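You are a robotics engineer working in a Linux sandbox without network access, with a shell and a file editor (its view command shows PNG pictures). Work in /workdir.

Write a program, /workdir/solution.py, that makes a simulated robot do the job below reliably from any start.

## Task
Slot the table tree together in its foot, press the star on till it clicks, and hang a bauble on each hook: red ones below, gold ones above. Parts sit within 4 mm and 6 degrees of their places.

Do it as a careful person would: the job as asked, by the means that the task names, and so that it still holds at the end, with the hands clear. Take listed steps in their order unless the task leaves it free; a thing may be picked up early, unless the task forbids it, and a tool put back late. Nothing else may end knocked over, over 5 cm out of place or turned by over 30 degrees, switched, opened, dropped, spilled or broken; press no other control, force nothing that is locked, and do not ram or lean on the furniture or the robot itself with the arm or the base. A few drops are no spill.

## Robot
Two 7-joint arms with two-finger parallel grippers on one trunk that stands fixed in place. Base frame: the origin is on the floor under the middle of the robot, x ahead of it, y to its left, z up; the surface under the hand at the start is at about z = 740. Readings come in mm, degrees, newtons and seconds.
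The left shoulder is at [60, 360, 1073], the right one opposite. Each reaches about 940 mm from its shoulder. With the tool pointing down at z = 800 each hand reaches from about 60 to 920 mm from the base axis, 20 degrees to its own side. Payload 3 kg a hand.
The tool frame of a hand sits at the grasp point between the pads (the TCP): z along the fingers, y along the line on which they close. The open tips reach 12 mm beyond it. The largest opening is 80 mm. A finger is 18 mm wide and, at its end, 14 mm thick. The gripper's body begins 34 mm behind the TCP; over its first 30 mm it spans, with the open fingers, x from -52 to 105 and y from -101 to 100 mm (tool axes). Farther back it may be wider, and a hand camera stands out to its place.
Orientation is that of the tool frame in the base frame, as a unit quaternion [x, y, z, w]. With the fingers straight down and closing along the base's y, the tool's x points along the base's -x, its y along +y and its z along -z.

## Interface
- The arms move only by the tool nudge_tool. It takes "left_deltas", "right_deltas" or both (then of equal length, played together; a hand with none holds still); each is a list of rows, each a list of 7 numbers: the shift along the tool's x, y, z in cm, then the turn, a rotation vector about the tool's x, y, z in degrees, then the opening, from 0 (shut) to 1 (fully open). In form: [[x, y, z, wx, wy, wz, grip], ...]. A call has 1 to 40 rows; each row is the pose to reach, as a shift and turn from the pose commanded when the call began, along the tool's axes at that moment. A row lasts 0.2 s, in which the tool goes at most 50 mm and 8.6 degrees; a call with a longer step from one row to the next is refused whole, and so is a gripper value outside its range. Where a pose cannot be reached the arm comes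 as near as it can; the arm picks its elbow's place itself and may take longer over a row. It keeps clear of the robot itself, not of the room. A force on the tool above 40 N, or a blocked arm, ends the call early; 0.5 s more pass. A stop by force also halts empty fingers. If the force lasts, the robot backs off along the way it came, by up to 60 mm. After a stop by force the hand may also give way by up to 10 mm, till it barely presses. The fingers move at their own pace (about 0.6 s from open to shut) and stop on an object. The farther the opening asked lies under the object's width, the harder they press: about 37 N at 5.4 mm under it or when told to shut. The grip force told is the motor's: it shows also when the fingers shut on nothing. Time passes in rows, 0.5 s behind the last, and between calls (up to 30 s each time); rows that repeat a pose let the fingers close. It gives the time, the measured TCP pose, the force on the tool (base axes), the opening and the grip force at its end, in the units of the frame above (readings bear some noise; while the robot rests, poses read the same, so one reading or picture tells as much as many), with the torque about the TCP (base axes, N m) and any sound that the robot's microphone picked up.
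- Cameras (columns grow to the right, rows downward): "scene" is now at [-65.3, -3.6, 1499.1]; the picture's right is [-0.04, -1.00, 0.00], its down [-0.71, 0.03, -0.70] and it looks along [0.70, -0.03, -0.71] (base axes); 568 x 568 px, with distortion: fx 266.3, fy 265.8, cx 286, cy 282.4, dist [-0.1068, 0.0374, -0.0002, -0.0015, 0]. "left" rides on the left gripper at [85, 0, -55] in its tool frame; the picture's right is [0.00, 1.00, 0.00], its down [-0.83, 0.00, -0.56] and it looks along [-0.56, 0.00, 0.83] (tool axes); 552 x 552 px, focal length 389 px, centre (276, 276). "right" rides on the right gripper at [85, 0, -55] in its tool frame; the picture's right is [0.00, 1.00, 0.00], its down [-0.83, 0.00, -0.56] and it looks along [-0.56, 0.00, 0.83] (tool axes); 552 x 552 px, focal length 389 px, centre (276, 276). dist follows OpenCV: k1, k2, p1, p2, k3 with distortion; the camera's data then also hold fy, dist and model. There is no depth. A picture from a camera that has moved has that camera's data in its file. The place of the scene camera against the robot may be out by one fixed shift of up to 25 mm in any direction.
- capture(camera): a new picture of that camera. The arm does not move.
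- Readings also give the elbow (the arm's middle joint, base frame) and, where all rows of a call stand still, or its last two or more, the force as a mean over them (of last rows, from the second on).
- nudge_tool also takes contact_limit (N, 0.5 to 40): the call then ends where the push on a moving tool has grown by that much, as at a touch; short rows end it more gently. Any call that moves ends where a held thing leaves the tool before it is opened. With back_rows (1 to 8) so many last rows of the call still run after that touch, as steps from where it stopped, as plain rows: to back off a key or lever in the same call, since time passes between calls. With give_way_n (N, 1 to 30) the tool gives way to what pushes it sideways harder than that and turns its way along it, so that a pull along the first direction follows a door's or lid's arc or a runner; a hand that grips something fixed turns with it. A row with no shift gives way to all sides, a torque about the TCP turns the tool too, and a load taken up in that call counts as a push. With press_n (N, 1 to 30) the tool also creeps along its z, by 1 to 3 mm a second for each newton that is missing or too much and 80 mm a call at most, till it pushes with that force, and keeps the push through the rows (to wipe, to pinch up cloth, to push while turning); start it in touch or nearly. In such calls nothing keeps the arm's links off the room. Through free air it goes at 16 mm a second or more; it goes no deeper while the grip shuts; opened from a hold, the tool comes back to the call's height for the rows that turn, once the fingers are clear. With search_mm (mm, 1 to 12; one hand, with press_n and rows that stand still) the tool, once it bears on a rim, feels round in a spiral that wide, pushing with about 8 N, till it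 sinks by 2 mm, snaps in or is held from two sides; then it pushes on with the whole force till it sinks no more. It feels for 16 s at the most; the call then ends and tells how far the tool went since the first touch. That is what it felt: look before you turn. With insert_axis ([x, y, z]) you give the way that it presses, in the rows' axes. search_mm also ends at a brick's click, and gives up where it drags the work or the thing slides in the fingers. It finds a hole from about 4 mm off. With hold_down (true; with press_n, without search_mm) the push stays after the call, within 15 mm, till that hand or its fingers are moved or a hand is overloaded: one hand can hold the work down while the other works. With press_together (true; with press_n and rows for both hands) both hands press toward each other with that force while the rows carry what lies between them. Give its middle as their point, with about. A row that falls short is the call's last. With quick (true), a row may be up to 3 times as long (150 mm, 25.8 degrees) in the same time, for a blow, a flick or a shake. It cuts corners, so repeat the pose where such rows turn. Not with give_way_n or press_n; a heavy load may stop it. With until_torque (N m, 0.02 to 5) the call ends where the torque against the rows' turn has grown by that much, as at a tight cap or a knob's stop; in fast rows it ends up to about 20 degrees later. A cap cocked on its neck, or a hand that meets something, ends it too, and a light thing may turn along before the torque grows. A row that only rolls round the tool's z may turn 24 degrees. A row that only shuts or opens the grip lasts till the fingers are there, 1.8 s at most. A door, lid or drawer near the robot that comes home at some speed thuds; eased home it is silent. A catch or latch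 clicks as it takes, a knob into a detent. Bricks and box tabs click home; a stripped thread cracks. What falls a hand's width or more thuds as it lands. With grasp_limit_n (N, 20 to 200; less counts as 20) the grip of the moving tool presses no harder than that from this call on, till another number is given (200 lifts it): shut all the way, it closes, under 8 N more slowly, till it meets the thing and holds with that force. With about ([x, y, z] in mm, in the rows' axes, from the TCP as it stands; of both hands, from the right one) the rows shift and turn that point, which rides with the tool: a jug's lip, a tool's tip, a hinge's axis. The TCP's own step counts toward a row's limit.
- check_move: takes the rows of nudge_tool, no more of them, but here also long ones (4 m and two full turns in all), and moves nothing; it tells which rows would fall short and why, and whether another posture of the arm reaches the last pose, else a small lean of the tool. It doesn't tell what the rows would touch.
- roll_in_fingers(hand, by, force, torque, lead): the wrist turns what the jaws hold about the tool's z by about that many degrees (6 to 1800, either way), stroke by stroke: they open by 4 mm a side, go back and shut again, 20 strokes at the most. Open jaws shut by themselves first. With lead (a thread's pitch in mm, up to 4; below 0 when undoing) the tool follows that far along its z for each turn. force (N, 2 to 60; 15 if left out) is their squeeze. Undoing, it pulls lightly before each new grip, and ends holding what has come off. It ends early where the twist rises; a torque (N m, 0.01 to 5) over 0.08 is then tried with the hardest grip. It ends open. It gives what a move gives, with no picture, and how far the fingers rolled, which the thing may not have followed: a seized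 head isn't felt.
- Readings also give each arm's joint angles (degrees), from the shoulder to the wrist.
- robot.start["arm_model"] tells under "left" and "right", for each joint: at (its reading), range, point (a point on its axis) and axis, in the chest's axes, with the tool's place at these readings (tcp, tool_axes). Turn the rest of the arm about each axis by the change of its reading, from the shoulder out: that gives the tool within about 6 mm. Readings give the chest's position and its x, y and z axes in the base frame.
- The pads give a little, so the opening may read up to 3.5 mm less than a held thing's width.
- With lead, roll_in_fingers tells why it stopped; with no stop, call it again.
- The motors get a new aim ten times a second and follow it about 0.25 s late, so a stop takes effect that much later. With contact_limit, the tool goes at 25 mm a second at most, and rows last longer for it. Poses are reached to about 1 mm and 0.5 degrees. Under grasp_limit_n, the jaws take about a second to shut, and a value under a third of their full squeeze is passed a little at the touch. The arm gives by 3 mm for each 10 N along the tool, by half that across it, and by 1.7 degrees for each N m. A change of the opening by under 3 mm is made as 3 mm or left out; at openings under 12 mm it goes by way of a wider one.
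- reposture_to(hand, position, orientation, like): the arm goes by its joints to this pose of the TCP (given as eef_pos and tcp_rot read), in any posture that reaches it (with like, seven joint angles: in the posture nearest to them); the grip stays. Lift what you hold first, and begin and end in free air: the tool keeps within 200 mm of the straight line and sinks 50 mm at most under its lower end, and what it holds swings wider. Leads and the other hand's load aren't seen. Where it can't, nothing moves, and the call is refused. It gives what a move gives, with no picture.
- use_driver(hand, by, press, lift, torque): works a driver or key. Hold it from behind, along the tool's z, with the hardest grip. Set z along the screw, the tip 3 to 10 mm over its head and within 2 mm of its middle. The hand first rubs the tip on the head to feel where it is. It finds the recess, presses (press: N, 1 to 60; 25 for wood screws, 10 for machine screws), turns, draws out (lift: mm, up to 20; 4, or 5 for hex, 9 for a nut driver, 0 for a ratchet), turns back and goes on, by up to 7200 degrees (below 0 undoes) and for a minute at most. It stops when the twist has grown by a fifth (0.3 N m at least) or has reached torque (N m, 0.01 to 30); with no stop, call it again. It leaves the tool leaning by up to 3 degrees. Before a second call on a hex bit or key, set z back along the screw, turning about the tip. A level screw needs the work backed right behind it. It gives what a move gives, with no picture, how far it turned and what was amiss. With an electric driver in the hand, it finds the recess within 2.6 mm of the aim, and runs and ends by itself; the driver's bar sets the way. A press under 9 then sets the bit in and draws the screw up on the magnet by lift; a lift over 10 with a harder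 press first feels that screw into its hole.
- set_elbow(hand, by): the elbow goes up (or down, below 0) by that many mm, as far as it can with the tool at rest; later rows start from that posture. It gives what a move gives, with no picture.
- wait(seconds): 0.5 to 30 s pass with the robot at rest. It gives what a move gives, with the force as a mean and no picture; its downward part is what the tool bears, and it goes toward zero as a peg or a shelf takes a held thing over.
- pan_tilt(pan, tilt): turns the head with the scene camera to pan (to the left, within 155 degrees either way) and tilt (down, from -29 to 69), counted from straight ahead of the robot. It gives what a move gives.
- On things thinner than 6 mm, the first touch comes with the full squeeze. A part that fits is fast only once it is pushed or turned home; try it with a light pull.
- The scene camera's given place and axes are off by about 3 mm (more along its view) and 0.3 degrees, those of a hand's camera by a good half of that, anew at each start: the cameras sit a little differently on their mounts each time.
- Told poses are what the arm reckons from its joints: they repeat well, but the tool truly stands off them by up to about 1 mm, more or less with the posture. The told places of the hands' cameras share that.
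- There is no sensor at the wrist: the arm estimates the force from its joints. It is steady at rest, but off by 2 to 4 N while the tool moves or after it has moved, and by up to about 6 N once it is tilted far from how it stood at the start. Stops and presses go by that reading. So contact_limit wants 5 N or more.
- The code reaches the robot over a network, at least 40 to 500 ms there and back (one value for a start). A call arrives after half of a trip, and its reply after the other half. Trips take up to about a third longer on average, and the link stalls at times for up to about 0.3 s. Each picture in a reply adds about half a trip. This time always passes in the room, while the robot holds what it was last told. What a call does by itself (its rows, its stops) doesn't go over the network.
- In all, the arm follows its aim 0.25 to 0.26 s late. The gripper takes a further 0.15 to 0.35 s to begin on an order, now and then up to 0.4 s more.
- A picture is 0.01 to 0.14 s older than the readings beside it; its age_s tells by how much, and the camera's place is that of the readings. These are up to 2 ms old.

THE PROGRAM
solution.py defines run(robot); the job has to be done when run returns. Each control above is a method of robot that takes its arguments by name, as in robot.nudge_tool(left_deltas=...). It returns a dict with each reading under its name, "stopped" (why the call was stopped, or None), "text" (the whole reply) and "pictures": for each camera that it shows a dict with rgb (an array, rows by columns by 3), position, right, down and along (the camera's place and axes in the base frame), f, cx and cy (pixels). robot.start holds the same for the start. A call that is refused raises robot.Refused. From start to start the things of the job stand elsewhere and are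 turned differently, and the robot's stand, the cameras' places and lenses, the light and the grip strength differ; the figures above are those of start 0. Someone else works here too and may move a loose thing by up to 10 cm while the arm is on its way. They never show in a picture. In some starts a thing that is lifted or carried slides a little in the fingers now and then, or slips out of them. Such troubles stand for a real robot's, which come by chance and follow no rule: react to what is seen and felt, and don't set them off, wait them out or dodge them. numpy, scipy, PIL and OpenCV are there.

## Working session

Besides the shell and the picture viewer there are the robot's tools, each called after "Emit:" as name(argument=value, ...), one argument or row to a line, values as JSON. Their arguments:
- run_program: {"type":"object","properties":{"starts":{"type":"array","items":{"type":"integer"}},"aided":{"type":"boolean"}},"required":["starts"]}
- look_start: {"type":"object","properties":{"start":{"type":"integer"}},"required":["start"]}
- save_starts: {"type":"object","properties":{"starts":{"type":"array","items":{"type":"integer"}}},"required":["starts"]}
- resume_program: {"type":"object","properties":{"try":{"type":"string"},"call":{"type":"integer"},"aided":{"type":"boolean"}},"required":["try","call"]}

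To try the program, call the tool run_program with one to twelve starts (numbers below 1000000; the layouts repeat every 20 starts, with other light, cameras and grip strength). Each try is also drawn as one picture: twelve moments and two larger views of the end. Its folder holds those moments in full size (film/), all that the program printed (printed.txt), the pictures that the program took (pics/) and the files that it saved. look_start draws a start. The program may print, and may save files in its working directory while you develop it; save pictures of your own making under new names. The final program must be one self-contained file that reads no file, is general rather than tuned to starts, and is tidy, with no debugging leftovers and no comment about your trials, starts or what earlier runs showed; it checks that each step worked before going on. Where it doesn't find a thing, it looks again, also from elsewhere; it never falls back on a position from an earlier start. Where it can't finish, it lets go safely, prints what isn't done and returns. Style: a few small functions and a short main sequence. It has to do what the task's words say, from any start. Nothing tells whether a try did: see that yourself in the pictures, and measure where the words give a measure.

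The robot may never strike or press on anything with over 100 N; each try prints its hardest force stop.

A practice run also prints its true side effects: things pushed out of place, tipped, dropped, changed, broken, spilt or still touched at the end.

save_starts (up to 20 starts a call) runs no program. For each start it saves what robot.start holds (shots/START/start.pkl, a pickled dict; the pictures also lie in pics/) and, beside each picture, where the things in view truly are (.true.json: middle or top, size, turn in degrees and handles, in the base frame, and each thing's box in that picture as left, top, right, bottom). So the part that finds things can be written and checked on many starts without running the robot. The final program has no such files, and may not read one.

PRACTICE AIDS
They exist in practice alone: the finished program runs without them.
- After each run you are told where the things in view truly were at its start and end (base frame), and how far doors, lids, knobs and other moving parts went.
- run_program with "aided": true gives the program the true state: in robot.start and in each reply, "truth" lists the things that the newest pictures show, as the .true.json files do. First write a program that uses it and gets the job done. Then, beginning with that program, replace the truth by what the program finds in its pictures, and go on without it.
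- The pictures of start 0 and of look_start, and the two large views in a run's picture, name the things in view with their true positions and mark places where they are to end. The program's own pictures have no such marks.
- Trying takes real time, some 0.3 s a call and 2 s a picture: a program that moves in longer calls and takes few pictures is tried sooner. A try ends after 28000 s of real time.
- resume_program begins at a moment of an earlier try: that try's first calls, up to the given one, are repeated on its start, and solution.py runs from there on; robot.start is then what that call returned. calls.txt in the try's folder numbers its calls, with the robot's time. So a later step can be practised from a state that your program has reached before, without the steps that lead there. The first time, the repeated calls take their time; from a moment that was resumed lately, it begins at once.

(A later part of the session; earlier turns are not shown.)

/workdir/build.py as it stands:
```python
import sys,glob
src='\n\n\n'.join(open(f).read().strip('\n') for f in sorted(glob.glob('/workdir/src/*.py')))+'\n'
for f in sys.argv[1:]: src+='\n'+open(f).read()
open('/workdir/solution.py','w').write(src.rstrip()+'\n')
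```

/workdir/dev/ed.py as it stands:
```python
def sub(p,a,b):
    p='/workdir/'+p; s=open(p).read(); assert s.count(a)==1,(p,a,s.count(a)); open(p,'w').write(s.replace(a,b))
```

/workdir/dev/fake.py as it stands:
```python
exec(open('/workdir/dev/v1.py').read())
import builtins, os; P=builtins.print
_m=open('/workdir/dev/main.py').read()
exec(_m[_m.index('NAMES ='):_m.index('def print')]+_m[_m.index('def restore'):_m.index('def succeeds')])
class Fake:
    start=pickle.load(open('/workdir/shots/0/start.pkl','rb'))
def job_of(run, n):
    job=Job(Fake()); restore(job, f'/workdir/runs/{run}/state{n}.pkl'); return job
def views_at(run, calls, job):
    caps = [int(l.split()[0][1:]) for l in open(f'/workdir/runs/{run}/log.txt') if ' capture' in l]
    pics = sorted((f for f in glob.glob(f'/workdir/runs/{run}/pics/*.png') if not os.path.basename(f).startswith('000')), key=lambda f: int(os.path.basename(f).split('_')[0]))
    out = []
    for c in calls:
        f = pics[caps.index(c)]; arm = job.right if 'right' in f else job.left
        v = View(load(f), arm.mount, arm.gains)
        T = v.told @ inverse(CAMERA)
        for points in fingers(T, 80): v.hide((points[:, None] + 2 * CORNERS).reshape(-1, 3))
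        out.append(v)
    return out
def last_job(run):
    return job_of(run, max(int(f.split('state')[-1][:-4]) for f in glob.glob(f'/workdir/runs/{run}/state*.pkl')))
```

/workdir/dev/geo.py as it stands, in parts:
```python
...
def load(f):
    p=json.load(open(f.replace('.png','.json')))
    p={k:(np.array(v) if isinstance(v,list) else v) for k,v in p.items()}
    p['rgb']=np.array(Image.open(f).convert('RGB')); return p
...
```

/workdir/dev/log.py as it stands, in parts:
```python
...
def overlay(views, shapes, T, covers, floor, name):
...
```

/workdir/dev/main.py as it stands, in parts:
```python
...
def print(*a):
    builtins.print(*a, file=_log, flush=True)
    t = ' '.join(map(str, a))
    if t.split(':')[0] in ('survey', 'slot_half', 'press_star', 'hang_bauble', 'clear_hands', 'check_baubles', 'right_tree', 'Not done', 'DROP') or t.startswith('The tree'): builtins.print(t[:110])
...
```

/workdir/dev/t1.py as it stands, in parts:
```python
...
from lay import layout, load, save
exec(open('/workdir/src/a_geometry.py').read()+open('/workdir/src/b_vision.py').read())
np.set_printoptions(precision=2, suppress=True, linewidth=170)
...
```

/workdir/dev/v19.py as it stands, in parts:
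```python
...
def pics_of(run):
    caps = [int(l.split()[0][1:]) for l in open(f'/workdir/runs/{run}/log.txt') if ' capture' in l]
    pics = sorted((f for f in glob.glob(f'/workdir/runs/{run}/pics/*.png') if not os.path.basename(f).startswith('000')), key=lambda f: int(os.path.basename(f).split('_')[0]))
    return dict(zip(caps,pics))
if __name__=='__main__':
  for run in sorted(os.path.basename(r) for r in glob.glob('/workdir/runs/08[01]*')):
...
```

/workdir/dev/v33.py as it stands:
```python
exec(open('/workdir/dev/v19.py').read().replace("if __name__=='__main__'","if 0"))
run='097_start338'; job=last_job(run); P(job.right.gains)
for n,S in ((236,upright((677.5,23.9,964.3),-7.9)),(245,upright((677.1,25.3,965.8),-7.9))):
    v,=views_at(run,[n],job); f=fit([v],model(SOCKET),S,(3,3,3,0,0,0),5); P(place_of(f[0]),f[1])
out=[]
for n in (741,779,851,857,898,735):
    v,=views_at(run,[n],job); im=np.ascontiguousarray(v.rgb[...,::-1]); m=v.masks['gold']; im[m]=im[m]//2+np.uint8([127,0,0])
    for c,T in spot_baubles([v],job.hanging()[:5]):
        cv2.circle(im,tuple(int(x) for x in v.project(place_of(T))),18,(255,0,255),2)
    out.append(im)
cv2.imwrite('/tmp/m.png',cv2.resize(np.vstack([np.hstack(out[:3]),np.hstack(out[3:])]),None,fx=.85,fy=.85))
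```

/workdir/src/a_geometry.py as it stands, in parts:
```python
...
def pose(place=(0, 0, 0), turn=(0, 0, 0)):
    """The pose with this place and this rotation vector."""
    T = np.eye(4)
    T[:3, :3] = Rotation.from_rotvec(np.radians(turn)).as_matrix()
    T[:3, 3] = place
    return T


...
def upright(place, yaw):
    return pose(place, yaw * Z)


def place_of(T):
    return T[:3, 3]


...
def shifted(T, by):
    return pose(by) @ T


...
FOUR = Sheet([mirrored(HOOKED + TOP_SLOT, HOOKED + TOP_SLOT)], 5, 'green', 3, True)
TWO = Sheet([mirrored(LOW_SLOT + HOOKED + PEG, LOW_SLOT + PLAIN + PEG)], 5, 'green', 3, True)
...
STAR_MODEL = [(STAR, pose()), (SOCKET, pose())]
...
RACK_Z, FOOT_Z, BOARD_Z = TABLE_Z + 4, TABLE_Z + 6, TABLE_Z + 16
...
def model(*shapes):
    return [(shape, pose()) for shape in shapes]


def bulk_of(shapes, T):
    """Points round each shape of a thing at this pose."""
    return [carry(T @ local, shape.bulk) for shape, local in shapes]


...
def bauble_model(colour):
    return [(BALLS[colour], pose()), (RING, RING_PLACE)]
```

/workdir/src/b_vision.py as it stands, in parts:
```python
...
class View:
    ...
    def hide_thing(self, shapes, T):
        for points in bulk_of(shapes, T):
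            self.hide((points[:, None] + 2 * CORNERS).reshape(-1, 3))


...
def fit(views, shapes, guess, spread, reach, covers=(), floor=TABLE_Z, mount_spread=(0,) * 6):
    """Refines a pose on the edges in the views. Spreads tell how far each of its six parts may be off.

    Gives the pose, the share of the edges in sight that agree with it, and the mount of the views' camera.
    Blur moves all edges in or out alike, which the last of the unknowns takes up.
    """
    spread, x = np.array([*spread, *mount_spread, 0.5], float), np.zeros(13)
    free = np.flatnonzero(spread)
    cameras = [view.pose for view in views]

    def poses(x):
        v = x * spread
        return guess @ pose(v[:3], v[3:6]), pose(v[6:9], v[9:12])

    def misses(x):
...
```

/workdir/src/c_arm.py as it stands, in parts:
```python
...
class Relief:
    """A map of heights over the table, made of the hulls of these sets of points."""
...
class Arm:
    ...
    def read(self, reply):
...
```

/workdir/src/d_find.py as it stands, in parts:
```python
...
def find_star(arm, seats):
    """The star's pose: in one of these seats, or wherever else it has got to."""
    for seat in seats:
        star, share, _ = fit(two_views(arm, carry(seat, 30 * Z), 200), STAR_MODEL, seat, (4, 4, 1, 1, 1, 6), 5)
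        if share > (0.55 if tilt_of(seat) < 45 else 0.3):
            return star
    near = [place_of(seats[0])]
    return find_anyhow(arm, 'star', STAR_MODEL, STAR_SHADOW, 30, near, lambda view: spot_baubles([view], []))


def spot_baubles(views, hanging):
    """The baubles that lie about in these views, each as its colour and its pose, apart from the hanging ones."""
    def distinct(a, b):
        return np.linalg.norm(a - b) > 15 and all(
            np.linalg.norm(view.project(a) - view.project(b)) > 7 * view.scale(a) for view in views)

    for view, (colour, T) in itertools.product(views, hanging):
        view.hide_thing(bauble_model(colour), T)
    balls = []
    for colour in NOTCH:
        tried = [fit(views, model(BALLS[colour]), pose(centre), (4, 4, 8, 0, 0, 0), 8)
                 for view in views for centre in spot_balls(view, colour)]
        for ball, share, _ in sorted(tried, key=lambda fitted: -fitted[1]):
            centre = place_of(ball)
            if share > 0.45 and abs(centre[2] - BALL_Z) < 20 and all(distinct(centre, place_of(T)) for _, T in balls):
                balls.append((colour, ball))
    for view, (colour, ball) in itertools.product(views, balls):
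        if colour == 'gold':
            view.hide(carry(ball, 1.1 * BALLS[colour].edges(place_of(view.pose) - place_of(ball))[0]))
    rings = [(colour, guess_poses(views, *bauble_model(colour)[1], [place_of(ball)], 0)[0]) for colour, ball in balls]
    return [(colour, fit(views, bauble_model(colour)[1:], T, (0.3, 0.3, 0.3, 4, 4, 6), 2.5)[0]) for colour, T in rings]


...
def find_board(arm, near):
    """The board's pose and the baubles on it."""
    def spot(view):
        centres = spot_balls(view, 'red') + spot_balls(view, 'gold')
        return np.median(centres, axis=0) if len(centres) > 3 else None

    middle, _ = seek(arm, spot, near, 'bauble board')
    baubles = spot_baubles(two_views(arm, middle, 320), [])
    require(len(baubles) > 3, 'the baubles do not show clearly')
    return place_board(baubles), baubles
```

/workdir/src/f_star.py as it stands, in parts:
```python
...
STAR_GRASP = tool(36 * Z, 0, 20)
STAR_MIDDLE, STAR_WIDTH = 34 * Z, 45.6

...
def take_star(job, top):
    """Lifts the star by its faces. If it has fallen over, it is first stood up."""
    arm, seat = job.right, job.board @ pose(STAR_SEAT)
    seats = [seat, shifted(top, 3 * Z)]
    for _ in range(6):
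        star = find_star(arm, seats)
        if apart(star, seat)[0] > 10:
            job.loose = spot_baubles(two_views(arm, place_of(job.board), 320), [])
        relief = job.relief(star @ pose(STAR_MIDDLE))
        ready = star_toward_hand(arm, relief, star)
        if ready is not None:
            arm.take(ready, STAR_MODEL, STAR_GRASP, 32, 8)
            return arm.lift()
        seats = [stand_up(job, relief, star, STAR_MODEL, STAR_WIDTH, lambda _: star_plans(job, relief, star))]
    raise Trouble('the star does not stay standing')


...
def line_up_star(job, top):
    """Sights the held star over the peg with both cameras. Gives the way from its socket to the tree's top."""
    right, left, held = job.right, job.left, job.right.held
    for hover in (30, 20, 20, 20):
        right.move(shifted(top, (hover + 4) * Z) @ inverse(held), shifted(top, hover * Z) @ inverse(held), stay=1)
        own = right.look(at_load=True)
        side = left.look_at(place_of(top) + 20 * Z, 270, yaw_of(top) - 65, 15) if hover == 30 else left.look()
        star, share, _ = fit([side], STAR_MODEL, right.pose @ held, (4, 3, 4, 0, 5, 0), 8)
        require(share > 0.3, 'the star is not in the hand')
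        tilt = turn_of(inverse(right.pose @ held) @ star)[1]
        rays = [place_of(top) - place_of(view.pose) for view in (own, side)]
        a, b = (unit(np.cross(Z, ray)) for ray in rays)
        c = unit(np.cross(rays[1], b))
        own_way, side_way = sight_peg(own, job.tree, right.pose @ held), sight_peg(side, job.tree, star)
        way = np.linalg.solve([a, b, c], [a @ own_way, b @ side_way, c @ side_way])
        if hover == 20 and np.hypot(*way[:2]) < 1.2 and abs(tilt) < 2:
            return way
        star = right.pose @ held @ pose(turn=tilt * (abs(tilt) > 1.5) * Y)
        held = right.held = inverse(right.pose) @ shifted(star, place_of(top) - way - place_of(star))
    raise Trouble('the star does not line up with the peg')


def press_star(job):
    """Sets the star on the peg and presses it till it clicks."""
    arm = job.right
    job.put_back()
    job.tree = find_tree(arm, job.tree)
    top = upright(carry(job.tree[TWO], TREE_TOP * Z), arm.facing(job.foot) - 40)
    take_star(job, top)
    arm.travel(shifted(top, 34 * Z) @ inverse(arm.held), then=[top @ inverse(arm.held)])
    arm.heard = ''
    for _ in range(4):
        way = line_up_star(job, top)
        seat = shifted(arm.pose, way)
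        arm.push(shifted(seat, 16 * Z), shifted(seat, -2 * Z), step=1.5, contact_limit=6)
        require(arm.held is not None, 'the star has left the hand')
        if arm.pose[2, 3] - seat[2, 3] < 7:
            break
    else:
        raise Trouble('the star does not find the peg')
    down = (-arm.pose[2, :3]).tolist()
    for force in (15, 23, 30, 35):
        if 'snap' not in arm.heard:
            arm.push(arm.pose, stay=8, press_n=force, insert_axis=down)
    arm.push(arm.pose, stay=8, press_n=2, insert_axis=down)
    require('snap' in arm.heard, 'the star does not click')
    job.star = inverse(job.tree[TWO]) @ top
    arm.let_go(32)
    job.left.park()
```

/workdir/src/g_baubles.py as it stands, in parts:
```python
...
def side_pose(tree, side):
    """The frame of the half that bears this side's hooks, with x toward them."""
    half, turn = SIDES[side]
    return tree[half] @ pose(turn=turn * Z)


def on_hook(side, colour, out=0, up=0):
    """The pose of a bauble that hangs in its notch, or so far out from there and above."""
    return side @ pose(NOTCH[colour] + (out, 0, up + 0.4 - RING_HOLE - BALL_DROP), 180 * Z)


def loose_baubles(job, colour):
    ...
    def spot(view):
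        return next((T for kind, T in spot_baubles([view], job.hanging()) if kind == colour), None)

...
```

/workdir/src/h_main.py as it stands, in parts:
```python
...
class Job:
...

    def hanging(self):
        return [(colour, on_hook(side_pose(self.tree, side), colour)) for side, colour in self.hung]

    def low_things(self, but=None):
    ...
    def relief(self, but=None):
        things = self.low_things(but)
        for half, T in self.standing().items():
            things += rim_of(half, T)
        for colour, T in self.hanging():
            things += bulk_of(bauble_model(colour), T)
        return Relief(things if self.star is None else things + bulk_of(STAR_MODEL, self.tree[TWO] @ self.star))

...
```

View /tmp/m.png

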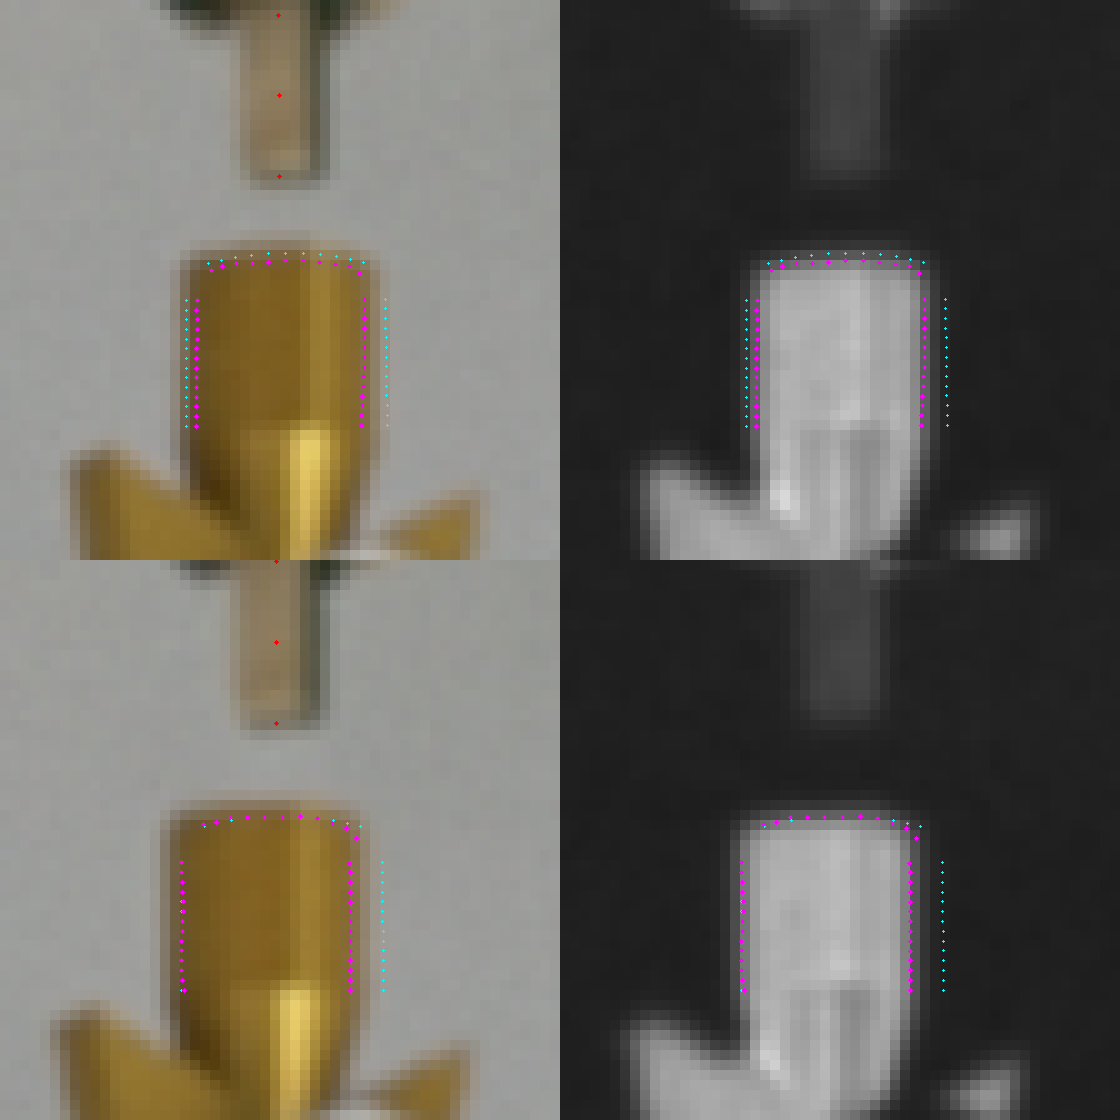

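```bash
cd /workdir && python - <<'E'
exec(open('/workdir/dev/ed.py').read())
sub('src/b_vision.py',"*mount_spread, 0.5], float)","*mount_spread, 1], float)")
sub('dev/v33.py',"898,735","898,738")
E
python dev/v33.py
```

```text
[1.1 1.  1. ]
[677.2  23.4 963.6] 1.0
[676.1  24.7 964.6] 1.0
  spot_baubles g[1096.  332.  766.]y-88t89 g[ 608. -416.  766.]y177t118
  spot_baubles g[767.   0. 762.]y163t54
  spot_baubles 
  spot_baubles 
  spot_baubles Traceback (most recent call last):
  File "/workdir/dev/v33.py", line 7, in <module>
    v,=views_at(run,[n],job); im=np.ascontiguousarray(v.rgb[...,::-1]); m=v.masks['gold']; im[m]=im[m]//2+np.uint8([127,0,0])
       ~~~~~~~~^^^^^^^^^^^^^
  File "<string>", line 14, in views_at
ValueError: 738 is not in list
```

View /tmp/m.png

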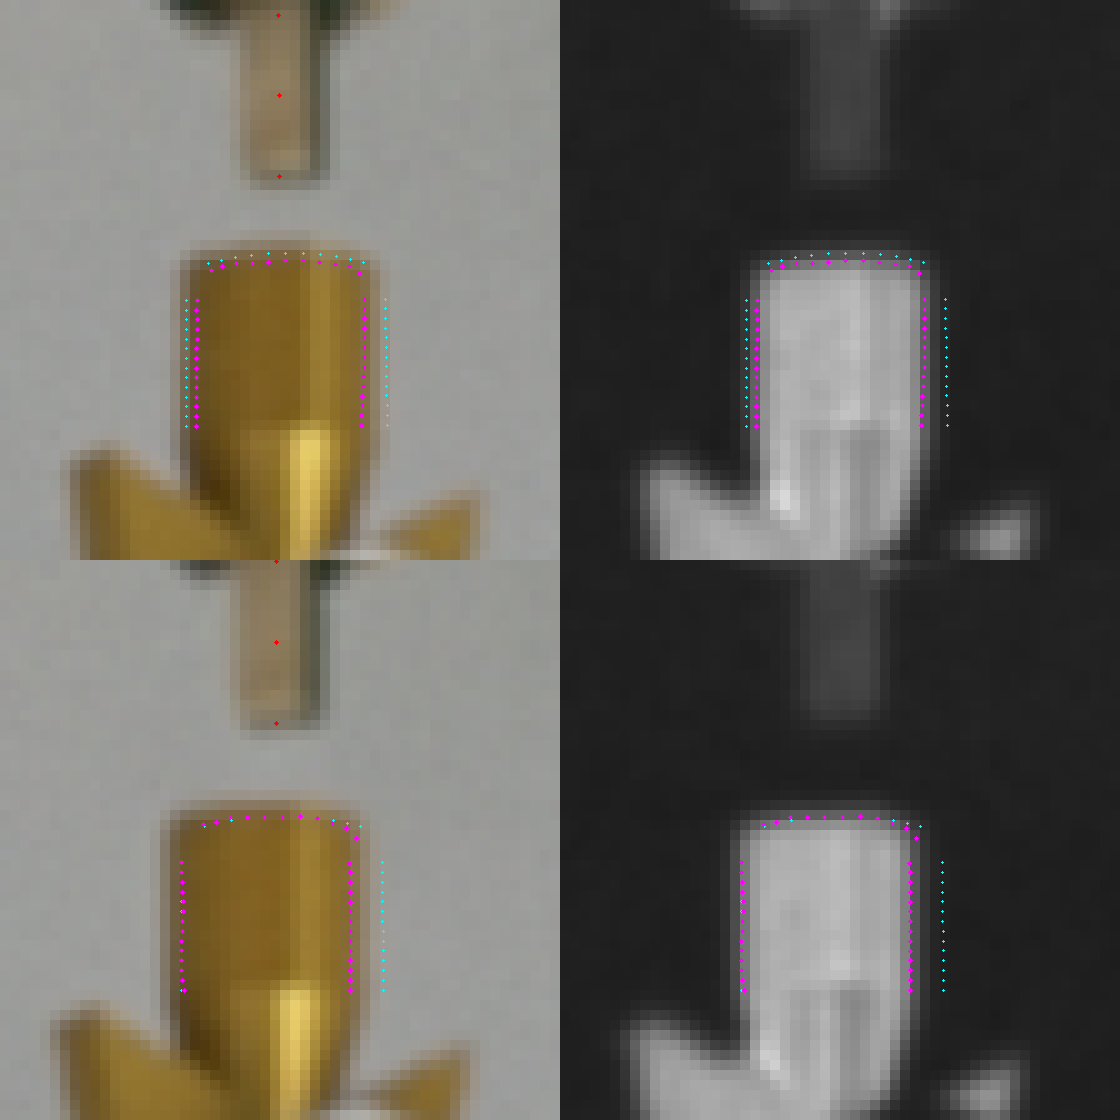

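```bash
cd /workdir && sed -i 's/898,738/898,818/' dev/v33.py && python dev/v33.py | tail -1 && echo ok
```

```text
  spot_baubles g[1096.  330.  765.]y129t124 g[ 608. -415.  766.]y178t117
ok
```

View /tmp/m.png

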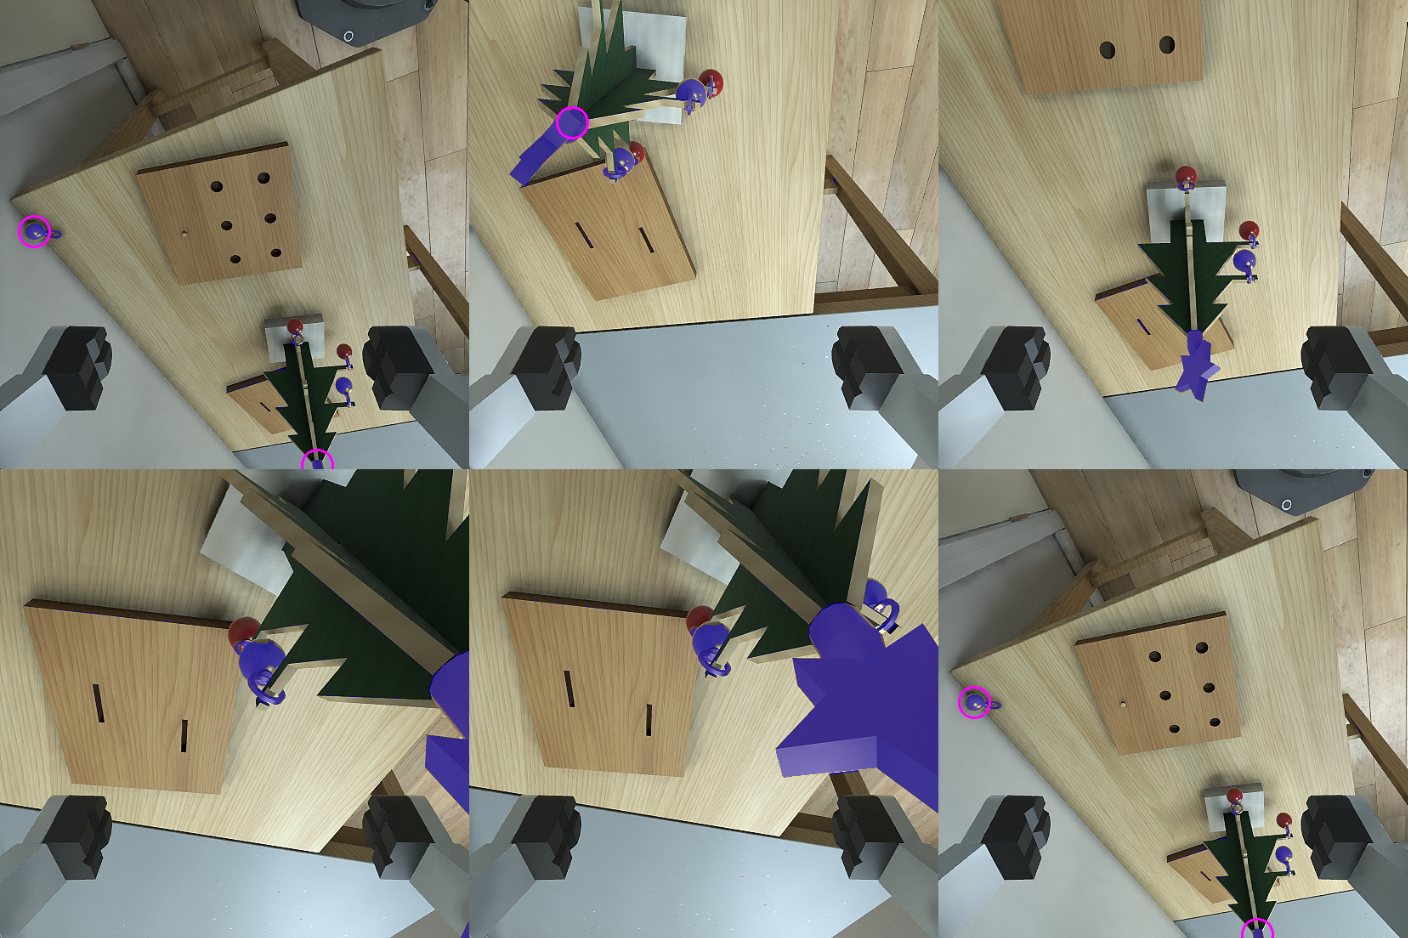

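```bash
cd /workdir && python - <<'E'
exec(open('/workdir/dev/ed.py').read())
sub('src/d_find.py','''def spot_baubles(views, hanging):
    """The baubles that lie about in these views, each as its colour and its pose, apart from the hanging ones."""''','''def spot_baubles(views, trimmings=()):
    """The baubles that lie about in these views, each as its colour and its pose, apart from the tree's trimmings."""''')
sub('src/d_find.py','''    for view, (colour, T) in itertools.product(views, hanging):
        view.hide_thing(bauble_model(colour), T)''','''    for view, (shapes, T) in itertools.product(views, trimmings):
        view.hide_thing(shapes, T)''')
sub('src/d_find.py',"spot_baubles([view], [])","spot_baubles([view])")
sub('src/d_find.py',"middle, 320), [])","middle, 320))")
sub('src/f_star.py',"320), [])","320))")
s=open('src/g_baubles.py').read().replace('job.hanging()','job.trimmings()'); open('src/g_baubles.py','w').write(s)
sub('src/h_main.py','''    def hanging(self):
        return [(colour, on_hook(side_pose(self.tree, side), colour)) for side, colour in self.hung]
''','''    def trimmings(self):
        """The baubles and the star that are on the tree, each as its model and its pose."""
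        baubles = [(bauble_model(colour), on_hook(side_pose(self.tree, side), colour)) for side, colour in self.hung]
        return baubles + ([] if self.star is None else [(STAR_MODEL, self.tree[TWO] @ self.star)])
''')
sub('src/h_main.py','''        for colour, T in self.hanging():
            things += bulk_of(bauble_model(colour), T)
        return Relief(things if self.star is None else things + bulk_of(STAR_MODEL, self.tree[TWO] @ self.star))''','''        for shapes, T in self.trimmings():
            things += bulk_of(shapes, T)
        return Relief(things)''')
sub('src/f_star.py','''    for hover in (30, 20, 20, 20):''','''    for hover in (STAR_HOVER, 20, 20, 20):''')
sub('src/f_star.py',"if hover == 30 else","if hover > 20 else")
sub('src/f_star.py',"STAR_MIDDLE, STAR_WIDTH = 34 * Z, 45.6","STAR_MIDDLE, STAR_WIDTH, STAR_HOVER = 34 * Z, 45.6, 42")
sub('src/f_star.py',"shifted(top, 34 * Z)","shifted(top, (STAR_HOVER + 4) * Z)")
sub('src/f_star.py','''    for _ in range(4):
        way = line_up_star(job, top)
        seat = shifted(arm.pose, way)''','''    for miss in (0 * X, 0 * X, X, -X, Y, -Y):
        way = line_up_star(job, top)
        seat = shifted(arm.pose, way + 1.3 * miss)''')
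E
cat > dev/drops2.py <<'E'
import glob,re,numpy as np,os
for f in sorted(glob.glob('/workdir/runs/*/log.txt')):
    L=open(f).read().splitlines(); step=''
    for i,l in enumerate(L):
        if l.startswith('=='): step=l
        if 'GRIP' in l: g=l
        if 'hang_bauble' in step and l.startswith('  #') and 'left the tool' in l:
            p=eval(re.search(r'p=(\[.*?\])',l)[1]); t=float(re.search(r't=([\d.]+)',l)[1]); tg=float(re.search(r't=([\d.]+)',g)[1]); pg=eval(re.search(r'p=(\[.*?\])',g)[1])
            c='g' if 'gold' in step else 'r'; found=''
            for m in L[i:i+150]:
                if 'spot_baubles' in m:
                    for k in re.finditer(c+r'\[\s*([-\d.]+)\s+([-\d.]+)\s+([-\d.]+)\]y(-?\d+)t(\d+)',m):
                        if int(k[5])>50: found=np.array([float(k[1]),float(k[2])])
                    if len(found): break
            print(f.split('/')[-2],f'dt {t-tg:.1f} w{re.search(r"w=([0-9]+)",g)[1]} row',re.search(r'row (\d+)|$',l)[1],'moved',np.round(np.subtract(p,pg)).tolist(),'rolled',np.round(found-pg[:2]).tolist() if len(found) else None)
E
python dev/drops2.py
```

```text
032_start26 dt 1.7 w18 row 5 moved [0.0, -0.0, 60.0] rolled None
032_start26 dt 1.6 w18 row 5 moved [-0.0, 0.0, 60.0] rolled None
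034_start35 dt 1.8 w18 row 5 moved [-1.0, -0.0, 60.0] rolled None
034_start39 dt 2.2 w18 row 5 moved [0.0, -0.0, 60.0] rolled None
038_start38 dt 5.5 w18 row 3 moved [80.0, 161.0, 70.0] rolled [53.0, 139.0]
042_start21 dt 1.8 w18 row 5 moved [-0.0, -0.0, 60.0] rolled None
042_start21 dt 1.5 w18 row 5 moved [-1.0, 0.0, 58.0] rolled [27.0, 24.0]
049_start31 dt 4.1 w24 row 11 moved [-68.0, 29.0, 98.0] rolled [-68.0, 119.0]
050_start22 dt 3.7 w18 row 4 moved [94.0, -14.0, 88.0] rolled [-17.0, -84.0]
057_start21 dt 3.9 w18 row 9 moved [86.0, 38.0, 89.0] rolled [103.0, 138.0]
057_start21 dt 3.4 w18 row 5 moved [52.0, 66.0, 86.0] rolled [32.0, 19.0]
057_start26 dt 3.1 w18 row 4 moved [92.0, -2.0, 87.0] rolled [66.0, 18.0]
057_start27 dt 146.3 w24 row 14 moved [-79.0, -111.0, 278.0] rolled [-38.0, -45.0]
057_start29 dt 199.1 w24 row 7 moved [-22.0, -26.0, 290.0] rolled [229.0, 135.0]
057_start29 dt 6.2 w18 row 9 moved [75.0, 62.0, 88.0] rolled [79.0, 78.0]
057_start29 dt 6.8 w24 row 22 moved [-50.0, -60.0, 96.0] rolled None
062_start27 dt 4.6 w18 row 8 moved [50.0, 63.0, 85.0] rolled [55.0, 72.0]
065_start29 dt 1.5 w18 row 4 moved [0.0, 0.0, 45.0] rolled None
067_start35 dt 4.2 w24 row 7 moved [-48.0, -29.0, 96.0] rolled [139.0, -71.0]
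081_start110 dt 3.1 w18 row 3 moved [72.0, 16.0, 80.0] rolled [3.0, 1.0]
094_start412 dt 3.4 w18 row 6 moved [73.0, -33.0, 95.0] rolled [114.0, 5.0]Traceback (most recent call last):
  File "/workdir/dev/drops2.py", line 8, in <module>
    p=eval(re.search(r'p=(\[.*?\])',l)[1]); t=float(re.search(r't=([\d.]+)',l)[1]); tg=float(re.search(r't=([\d.]+)',g)[1]); pg=eval(re.search(r'p=(\[.*?\])',g)[1])
           ~~~~~~~~~~~~~~~~~~~~~~~~~~~^^^
TypeError: 'NoneType' object is not subscriptable
```

```bash
cd /workdir && grep -B7 -A16 "the tree has moved" runs/097_start434/log.txt | grep -v "^  #[0-9]* \(t=\|capture\|elbow\|repos\)" | cut -c1-190; grep "fit_halves" runs/097_start434/log.txt | tail -22 | cut -c1-140 | awk 'NR%2'; grep -h "bring_to_hook" runs/09[47]*/log.txt | awk '{print $5}' | sort | head -5
```

```text
  #271 GRIP right w=18.6 t=432.0 p=[452.7, -93.2, 795.0]
  fit28 note_ring light n=1 share=0.87 [627.3 -80.3 885.8] yaw 37.1 tilt [-5.6  1.2]
  fit29 bring_to_hook green n=1 share=0.89 [723.1 -12.1 747.8] yaw -50.8 tilt [ 0.1 -0. ]
hang_bauble: the tree has moved
  fit_halves 0.85 four [719.1  -9.9 747. ] yaw 37.6 tilt [-0.1  0.3] two [719.6  -9.8 747. ] yaw -51.0 tilt [ 0.  -0.2]
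  fit_halves 0.75 two [786.  224.  744.2] yaw 61.8 tilt [-0.1  0. ]
  fit_halves 0.92 four [721.8 -12.3 745.9] yaw -136.2 tilt [ 0.  -0.1] two [722.1 -11.8 746. ] yaw 134.0 tilt [ 0.1 -0.1]
  fit_halves 0.85 four [721.9 -12.8 747.3] yaw -136.3 tilt [ 0.1 -0.2] two [721.6 -12.  748.4] yaw 134.3 tilt [-0.1 -0.1]
  fit_halves 0.88 four [719.7  -9.8 747.3] yaw 37.6 tilt [-0.   0.2] two [719.8  -9.8 747.8] yaw -50.8 tilt [ 0.1 -0. ]
  fit_halves 0.85 four [719.2 -10.  747. ] yaw 37.6 tilt [-0.1  0.3] two [719.6  -9.8 747.5] yaw -50.8 tilt [ 0.  -0.1]
  fit_halves 0.74 four [719.   -9.6 746.7] yaw 37.7 tilt [-0.1  0.3] two [719.4  -9.5 747.5] yaw -50.5 tilt [ 0.1 -0.1]
  fit_halves 0.80 four [718.4 -10.4 747.5] yaw -60.6 tilt [ 0. -0.] two [718.6 -10.8 747.2] yaw -152.1 tilt [ 0.2 -0.3]
  fit_halves 0.78 four [718.9 -10.3 747. ] yaw -60.7 tilt [-0.  -0.1] two [719.2 -10.6 746.7] yaw -152.0 tilt [ 0.2 -0.2]
  fit_halves 0.71 four [718.7 -10.6 747.3] yaw -60.9 tilt [ 0.  -0.1] two [718.7 -10.8 747.1] yaw -151.9 tilt [ 0.1 -0.2]
  fit_halves 0.82 four [716.1  -9.3 746.8] yaw -137.7 tilt [ 0.1 -0.3] two [716.4  -9.4 747.5] yaw 131.9 tilt [-0.   0.1]
  fit_halves 0.70 four [715.5 -10.2 747. ] yaw -137.8 tilt [ 0.1 -0.3] two [716.   -9.9 747.8] yaw 132.2 tilt [-0.1  0.1]
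share=0.89
share=0.90
share=0.90
share=0.90
share=0.90
```

```bash
cd /workdir && cat > dev/v34.py <<'E'
import glob,re,numpy as np,sys
np.set_printoptions(precision=1,suppress=True)
A=[]
for f in sorted(glob.glob(f'/workdir/runs/{sys.argv[1]}*/log.txt')):
    D=[]
    for l in open(f):
        if 'fit_halves' in l: tree=[(np.array(m[1].split(),float),float(m[2])) for m in re.finditer(r'(?:four|two) \[(.*?)\] yaw ([-\d.]+)',l)]
        m=re.search(r'bring_to_hook.*?\[(.*?)\] yaw ([-\d.]+)',l)
        if m:
            p,y=min(tree,key=lambda t:abs(t[1]-float(m[2]))); d=np.array(m[1].split(),float)-p; c,s=np.cos(np.radians(y)),np.sin(np.radians(y))
            D.append((c*d[0]+s*d[1],-s*d[0]+c*d[1],d[2]))
    if D: print(f.split('/')[-2],np.abs(D).max(0),np.linalg.norm(D,axis=1).max().round(1))
E
python dev/v34.py "09[47]"
```

```text
094_start131 [1.1 0.4 0.4] 1.2
094_start307 [0.5 1.3 0.7] 1.4
094_start342 [0.4 0.3 0.4] 0.6
094_start378 [0.9 0.6 0.5] 1.1
094_start412 [0.9 0.6 0.6] 1.1
094_start418 [0.9 1.2 0.8] 1.4
097_start304 [0.5 0.9 0.5] 1.1
097_start312 [0.6 1.3 0.6] 1.5
097_start324 [0.9 0.8 0.5] 1.0
097_start338 [0.4 0.3 0.4] 0.5
097_start395 [0.4 0.8 0.3] 0.9
097_start403 [0.7 1.1 1.1] 1.4
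097_start424 [0.8 1.1 0.4] 1.2
097_start434 [3.9 1.5 2.4] 4.0
```

```bash
cd /workdir && grep -B22 "the tree has moved" runs/097_start434/log.txt | cut -c1-170 | grep -v spot_b; cat > dev/v35.py <<'E'
exec(open('/workdir/dev/v19.py').read().replace("if __name__=='__main__'","if 0"))
run='097_start434'; job=last_job(run)
n=min(c for c in pics_of(run) if c>271)
v,=views_at(run,[n],job)
four,two=upright((719.7,-9.8,747.3),37.6),upright((719.8,-9.8,747.8),-50.8)
f=fit([v],model(TWO),two,(2,2,2,0,0,0),5,[(FOUR,four)],FOOT_Z+18); P(place_of(f[0]),f[1])
overlay([v],model(TWO),two,[(FOUR,four)],FOOT_Z+18,'/tmp/o'); P(json.load(open(pics_of(run)[n][:-3]+'json')).get('age_s'))
E
python dev/v35.py
```

```text
  #256 t=409.6 r 12  p=[539.8, -3.0, 1020.4] F=[0.3, -2.8, 2.3] w=80.0 q=[-16, 10, 56, 123, -35, 40, 66] 
  #257 capture {'camera': 'right'}
  fit_halves 0.88 four [719.7  -9.8 747.3] yaw 37.6 tilt [-0.   0.2] two [719.8  -9.8 747.8] yaw -50.8 tilt [ 0.1 -0. ]
  #259 t=412.7 r 9  p=[432.2, -94.0, 867.9] F=[1.3, -0.6, 0.6] w=80.0 q=[-26, 12, 58, 146, -29, 26, 51] 
  #260 capture {'camera': 'right'}
  #262 t=415.9 r 11  p=[443.9, -111.1, 867.9] F=[0.7, -1.2, 1.6] w=80.0 q=[-42, 21, 69, 146, -38, 28, -4] 
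  #263 elbow right 417.1 [-29, 12, 58, 147, -20, 24, -16] None
  #264 capture {'camera': 'right'}
  #265 elbow right 423.0 [-54, 48, 80, 142, -68, 49, 15] None
  #267 t=426.0 r 11  p=[414.1, -102.9, 841.0] F=[2.4, -3.8, 1.3] w=33.8 q=[-53, 52, 78, 156, -132, 56, 112] 
  #268 capture {'camera': 'right'}
  fit27 take red n=1 share=0.73 [456.9 -92.8 768.1] yaw 34.6 tilt [0.1 0.2]
  #269 t=427.7 r 4  p=[452.5, -93.6, 830.4] F=[-0.3, -1.9, -1.0] w=33.8 q=[-54, 57, 70, 147, -140, 38, 91] 
  #270 t=430.1 r 9 {'contact_limit': 10} p=[452.8, -93.1, 794.9] F=[1.6, -2.7, 1.4] w=33.8 q=[-50, 62, 64, 144, -146, 40, 93] 
  #271 GRIP right w=18.6 t=432.0 p=[452.7, -93.2, 795.0]
  #271 t=432.0 r 4  p=[452.7, -93.2, 795.0] F=[2.1, -3.4, 1.5] w=18.6 q=[-50, 62, 64, 144, -146, 40, 93] 
  #272 t=433.6 r 5  p=[453.2, -93.9, 855.0] F=[1.1, -2.2, -0.5] w=18.6 q=[-56, 54, 74, 148, -136, 36, 89] 
  #274 t=436.0 r 8  p=[624.1, -82.9, 889.5] F=[2.4, -1.6, -0.4] w=18.6 q=[-43, 56, 65, 120, -112, 23, 61] 
  #275 capture {'camera': 'right'}
  fit28 note_ring light n=1 share=0.87 [627.3 -80.3 885.8] yaw 37.1 tilt [-5.6  1.2]
  fit29 bring_to_hook green n=1 share=0.89 [723.1 -12.1 747.8] yaw -50.8 tilt [ 0.1 -0. ]
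hang_bauble: the tree has moved
[722.8 -12.2 747.8] 0.6854838709677419
0.046
```

View /tmp/o.jpg

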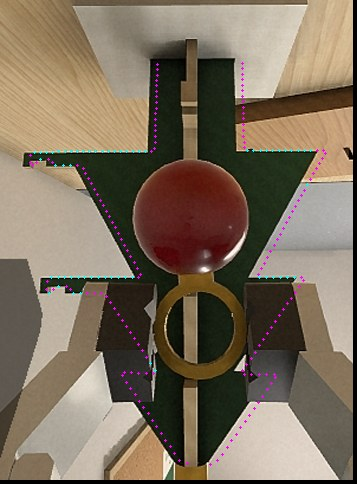

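```bash
cd /workdir && sed -i 's/job.hanging()\[:5\]/job.trimmings()/' dev/v33.py && python build.py dev/log.py dev/main.py && python -c "import ast;ast.parse(open('/workdir/solution.py').read())" && grep -n "hanging()" solution.py
```

```text
(no output)
```

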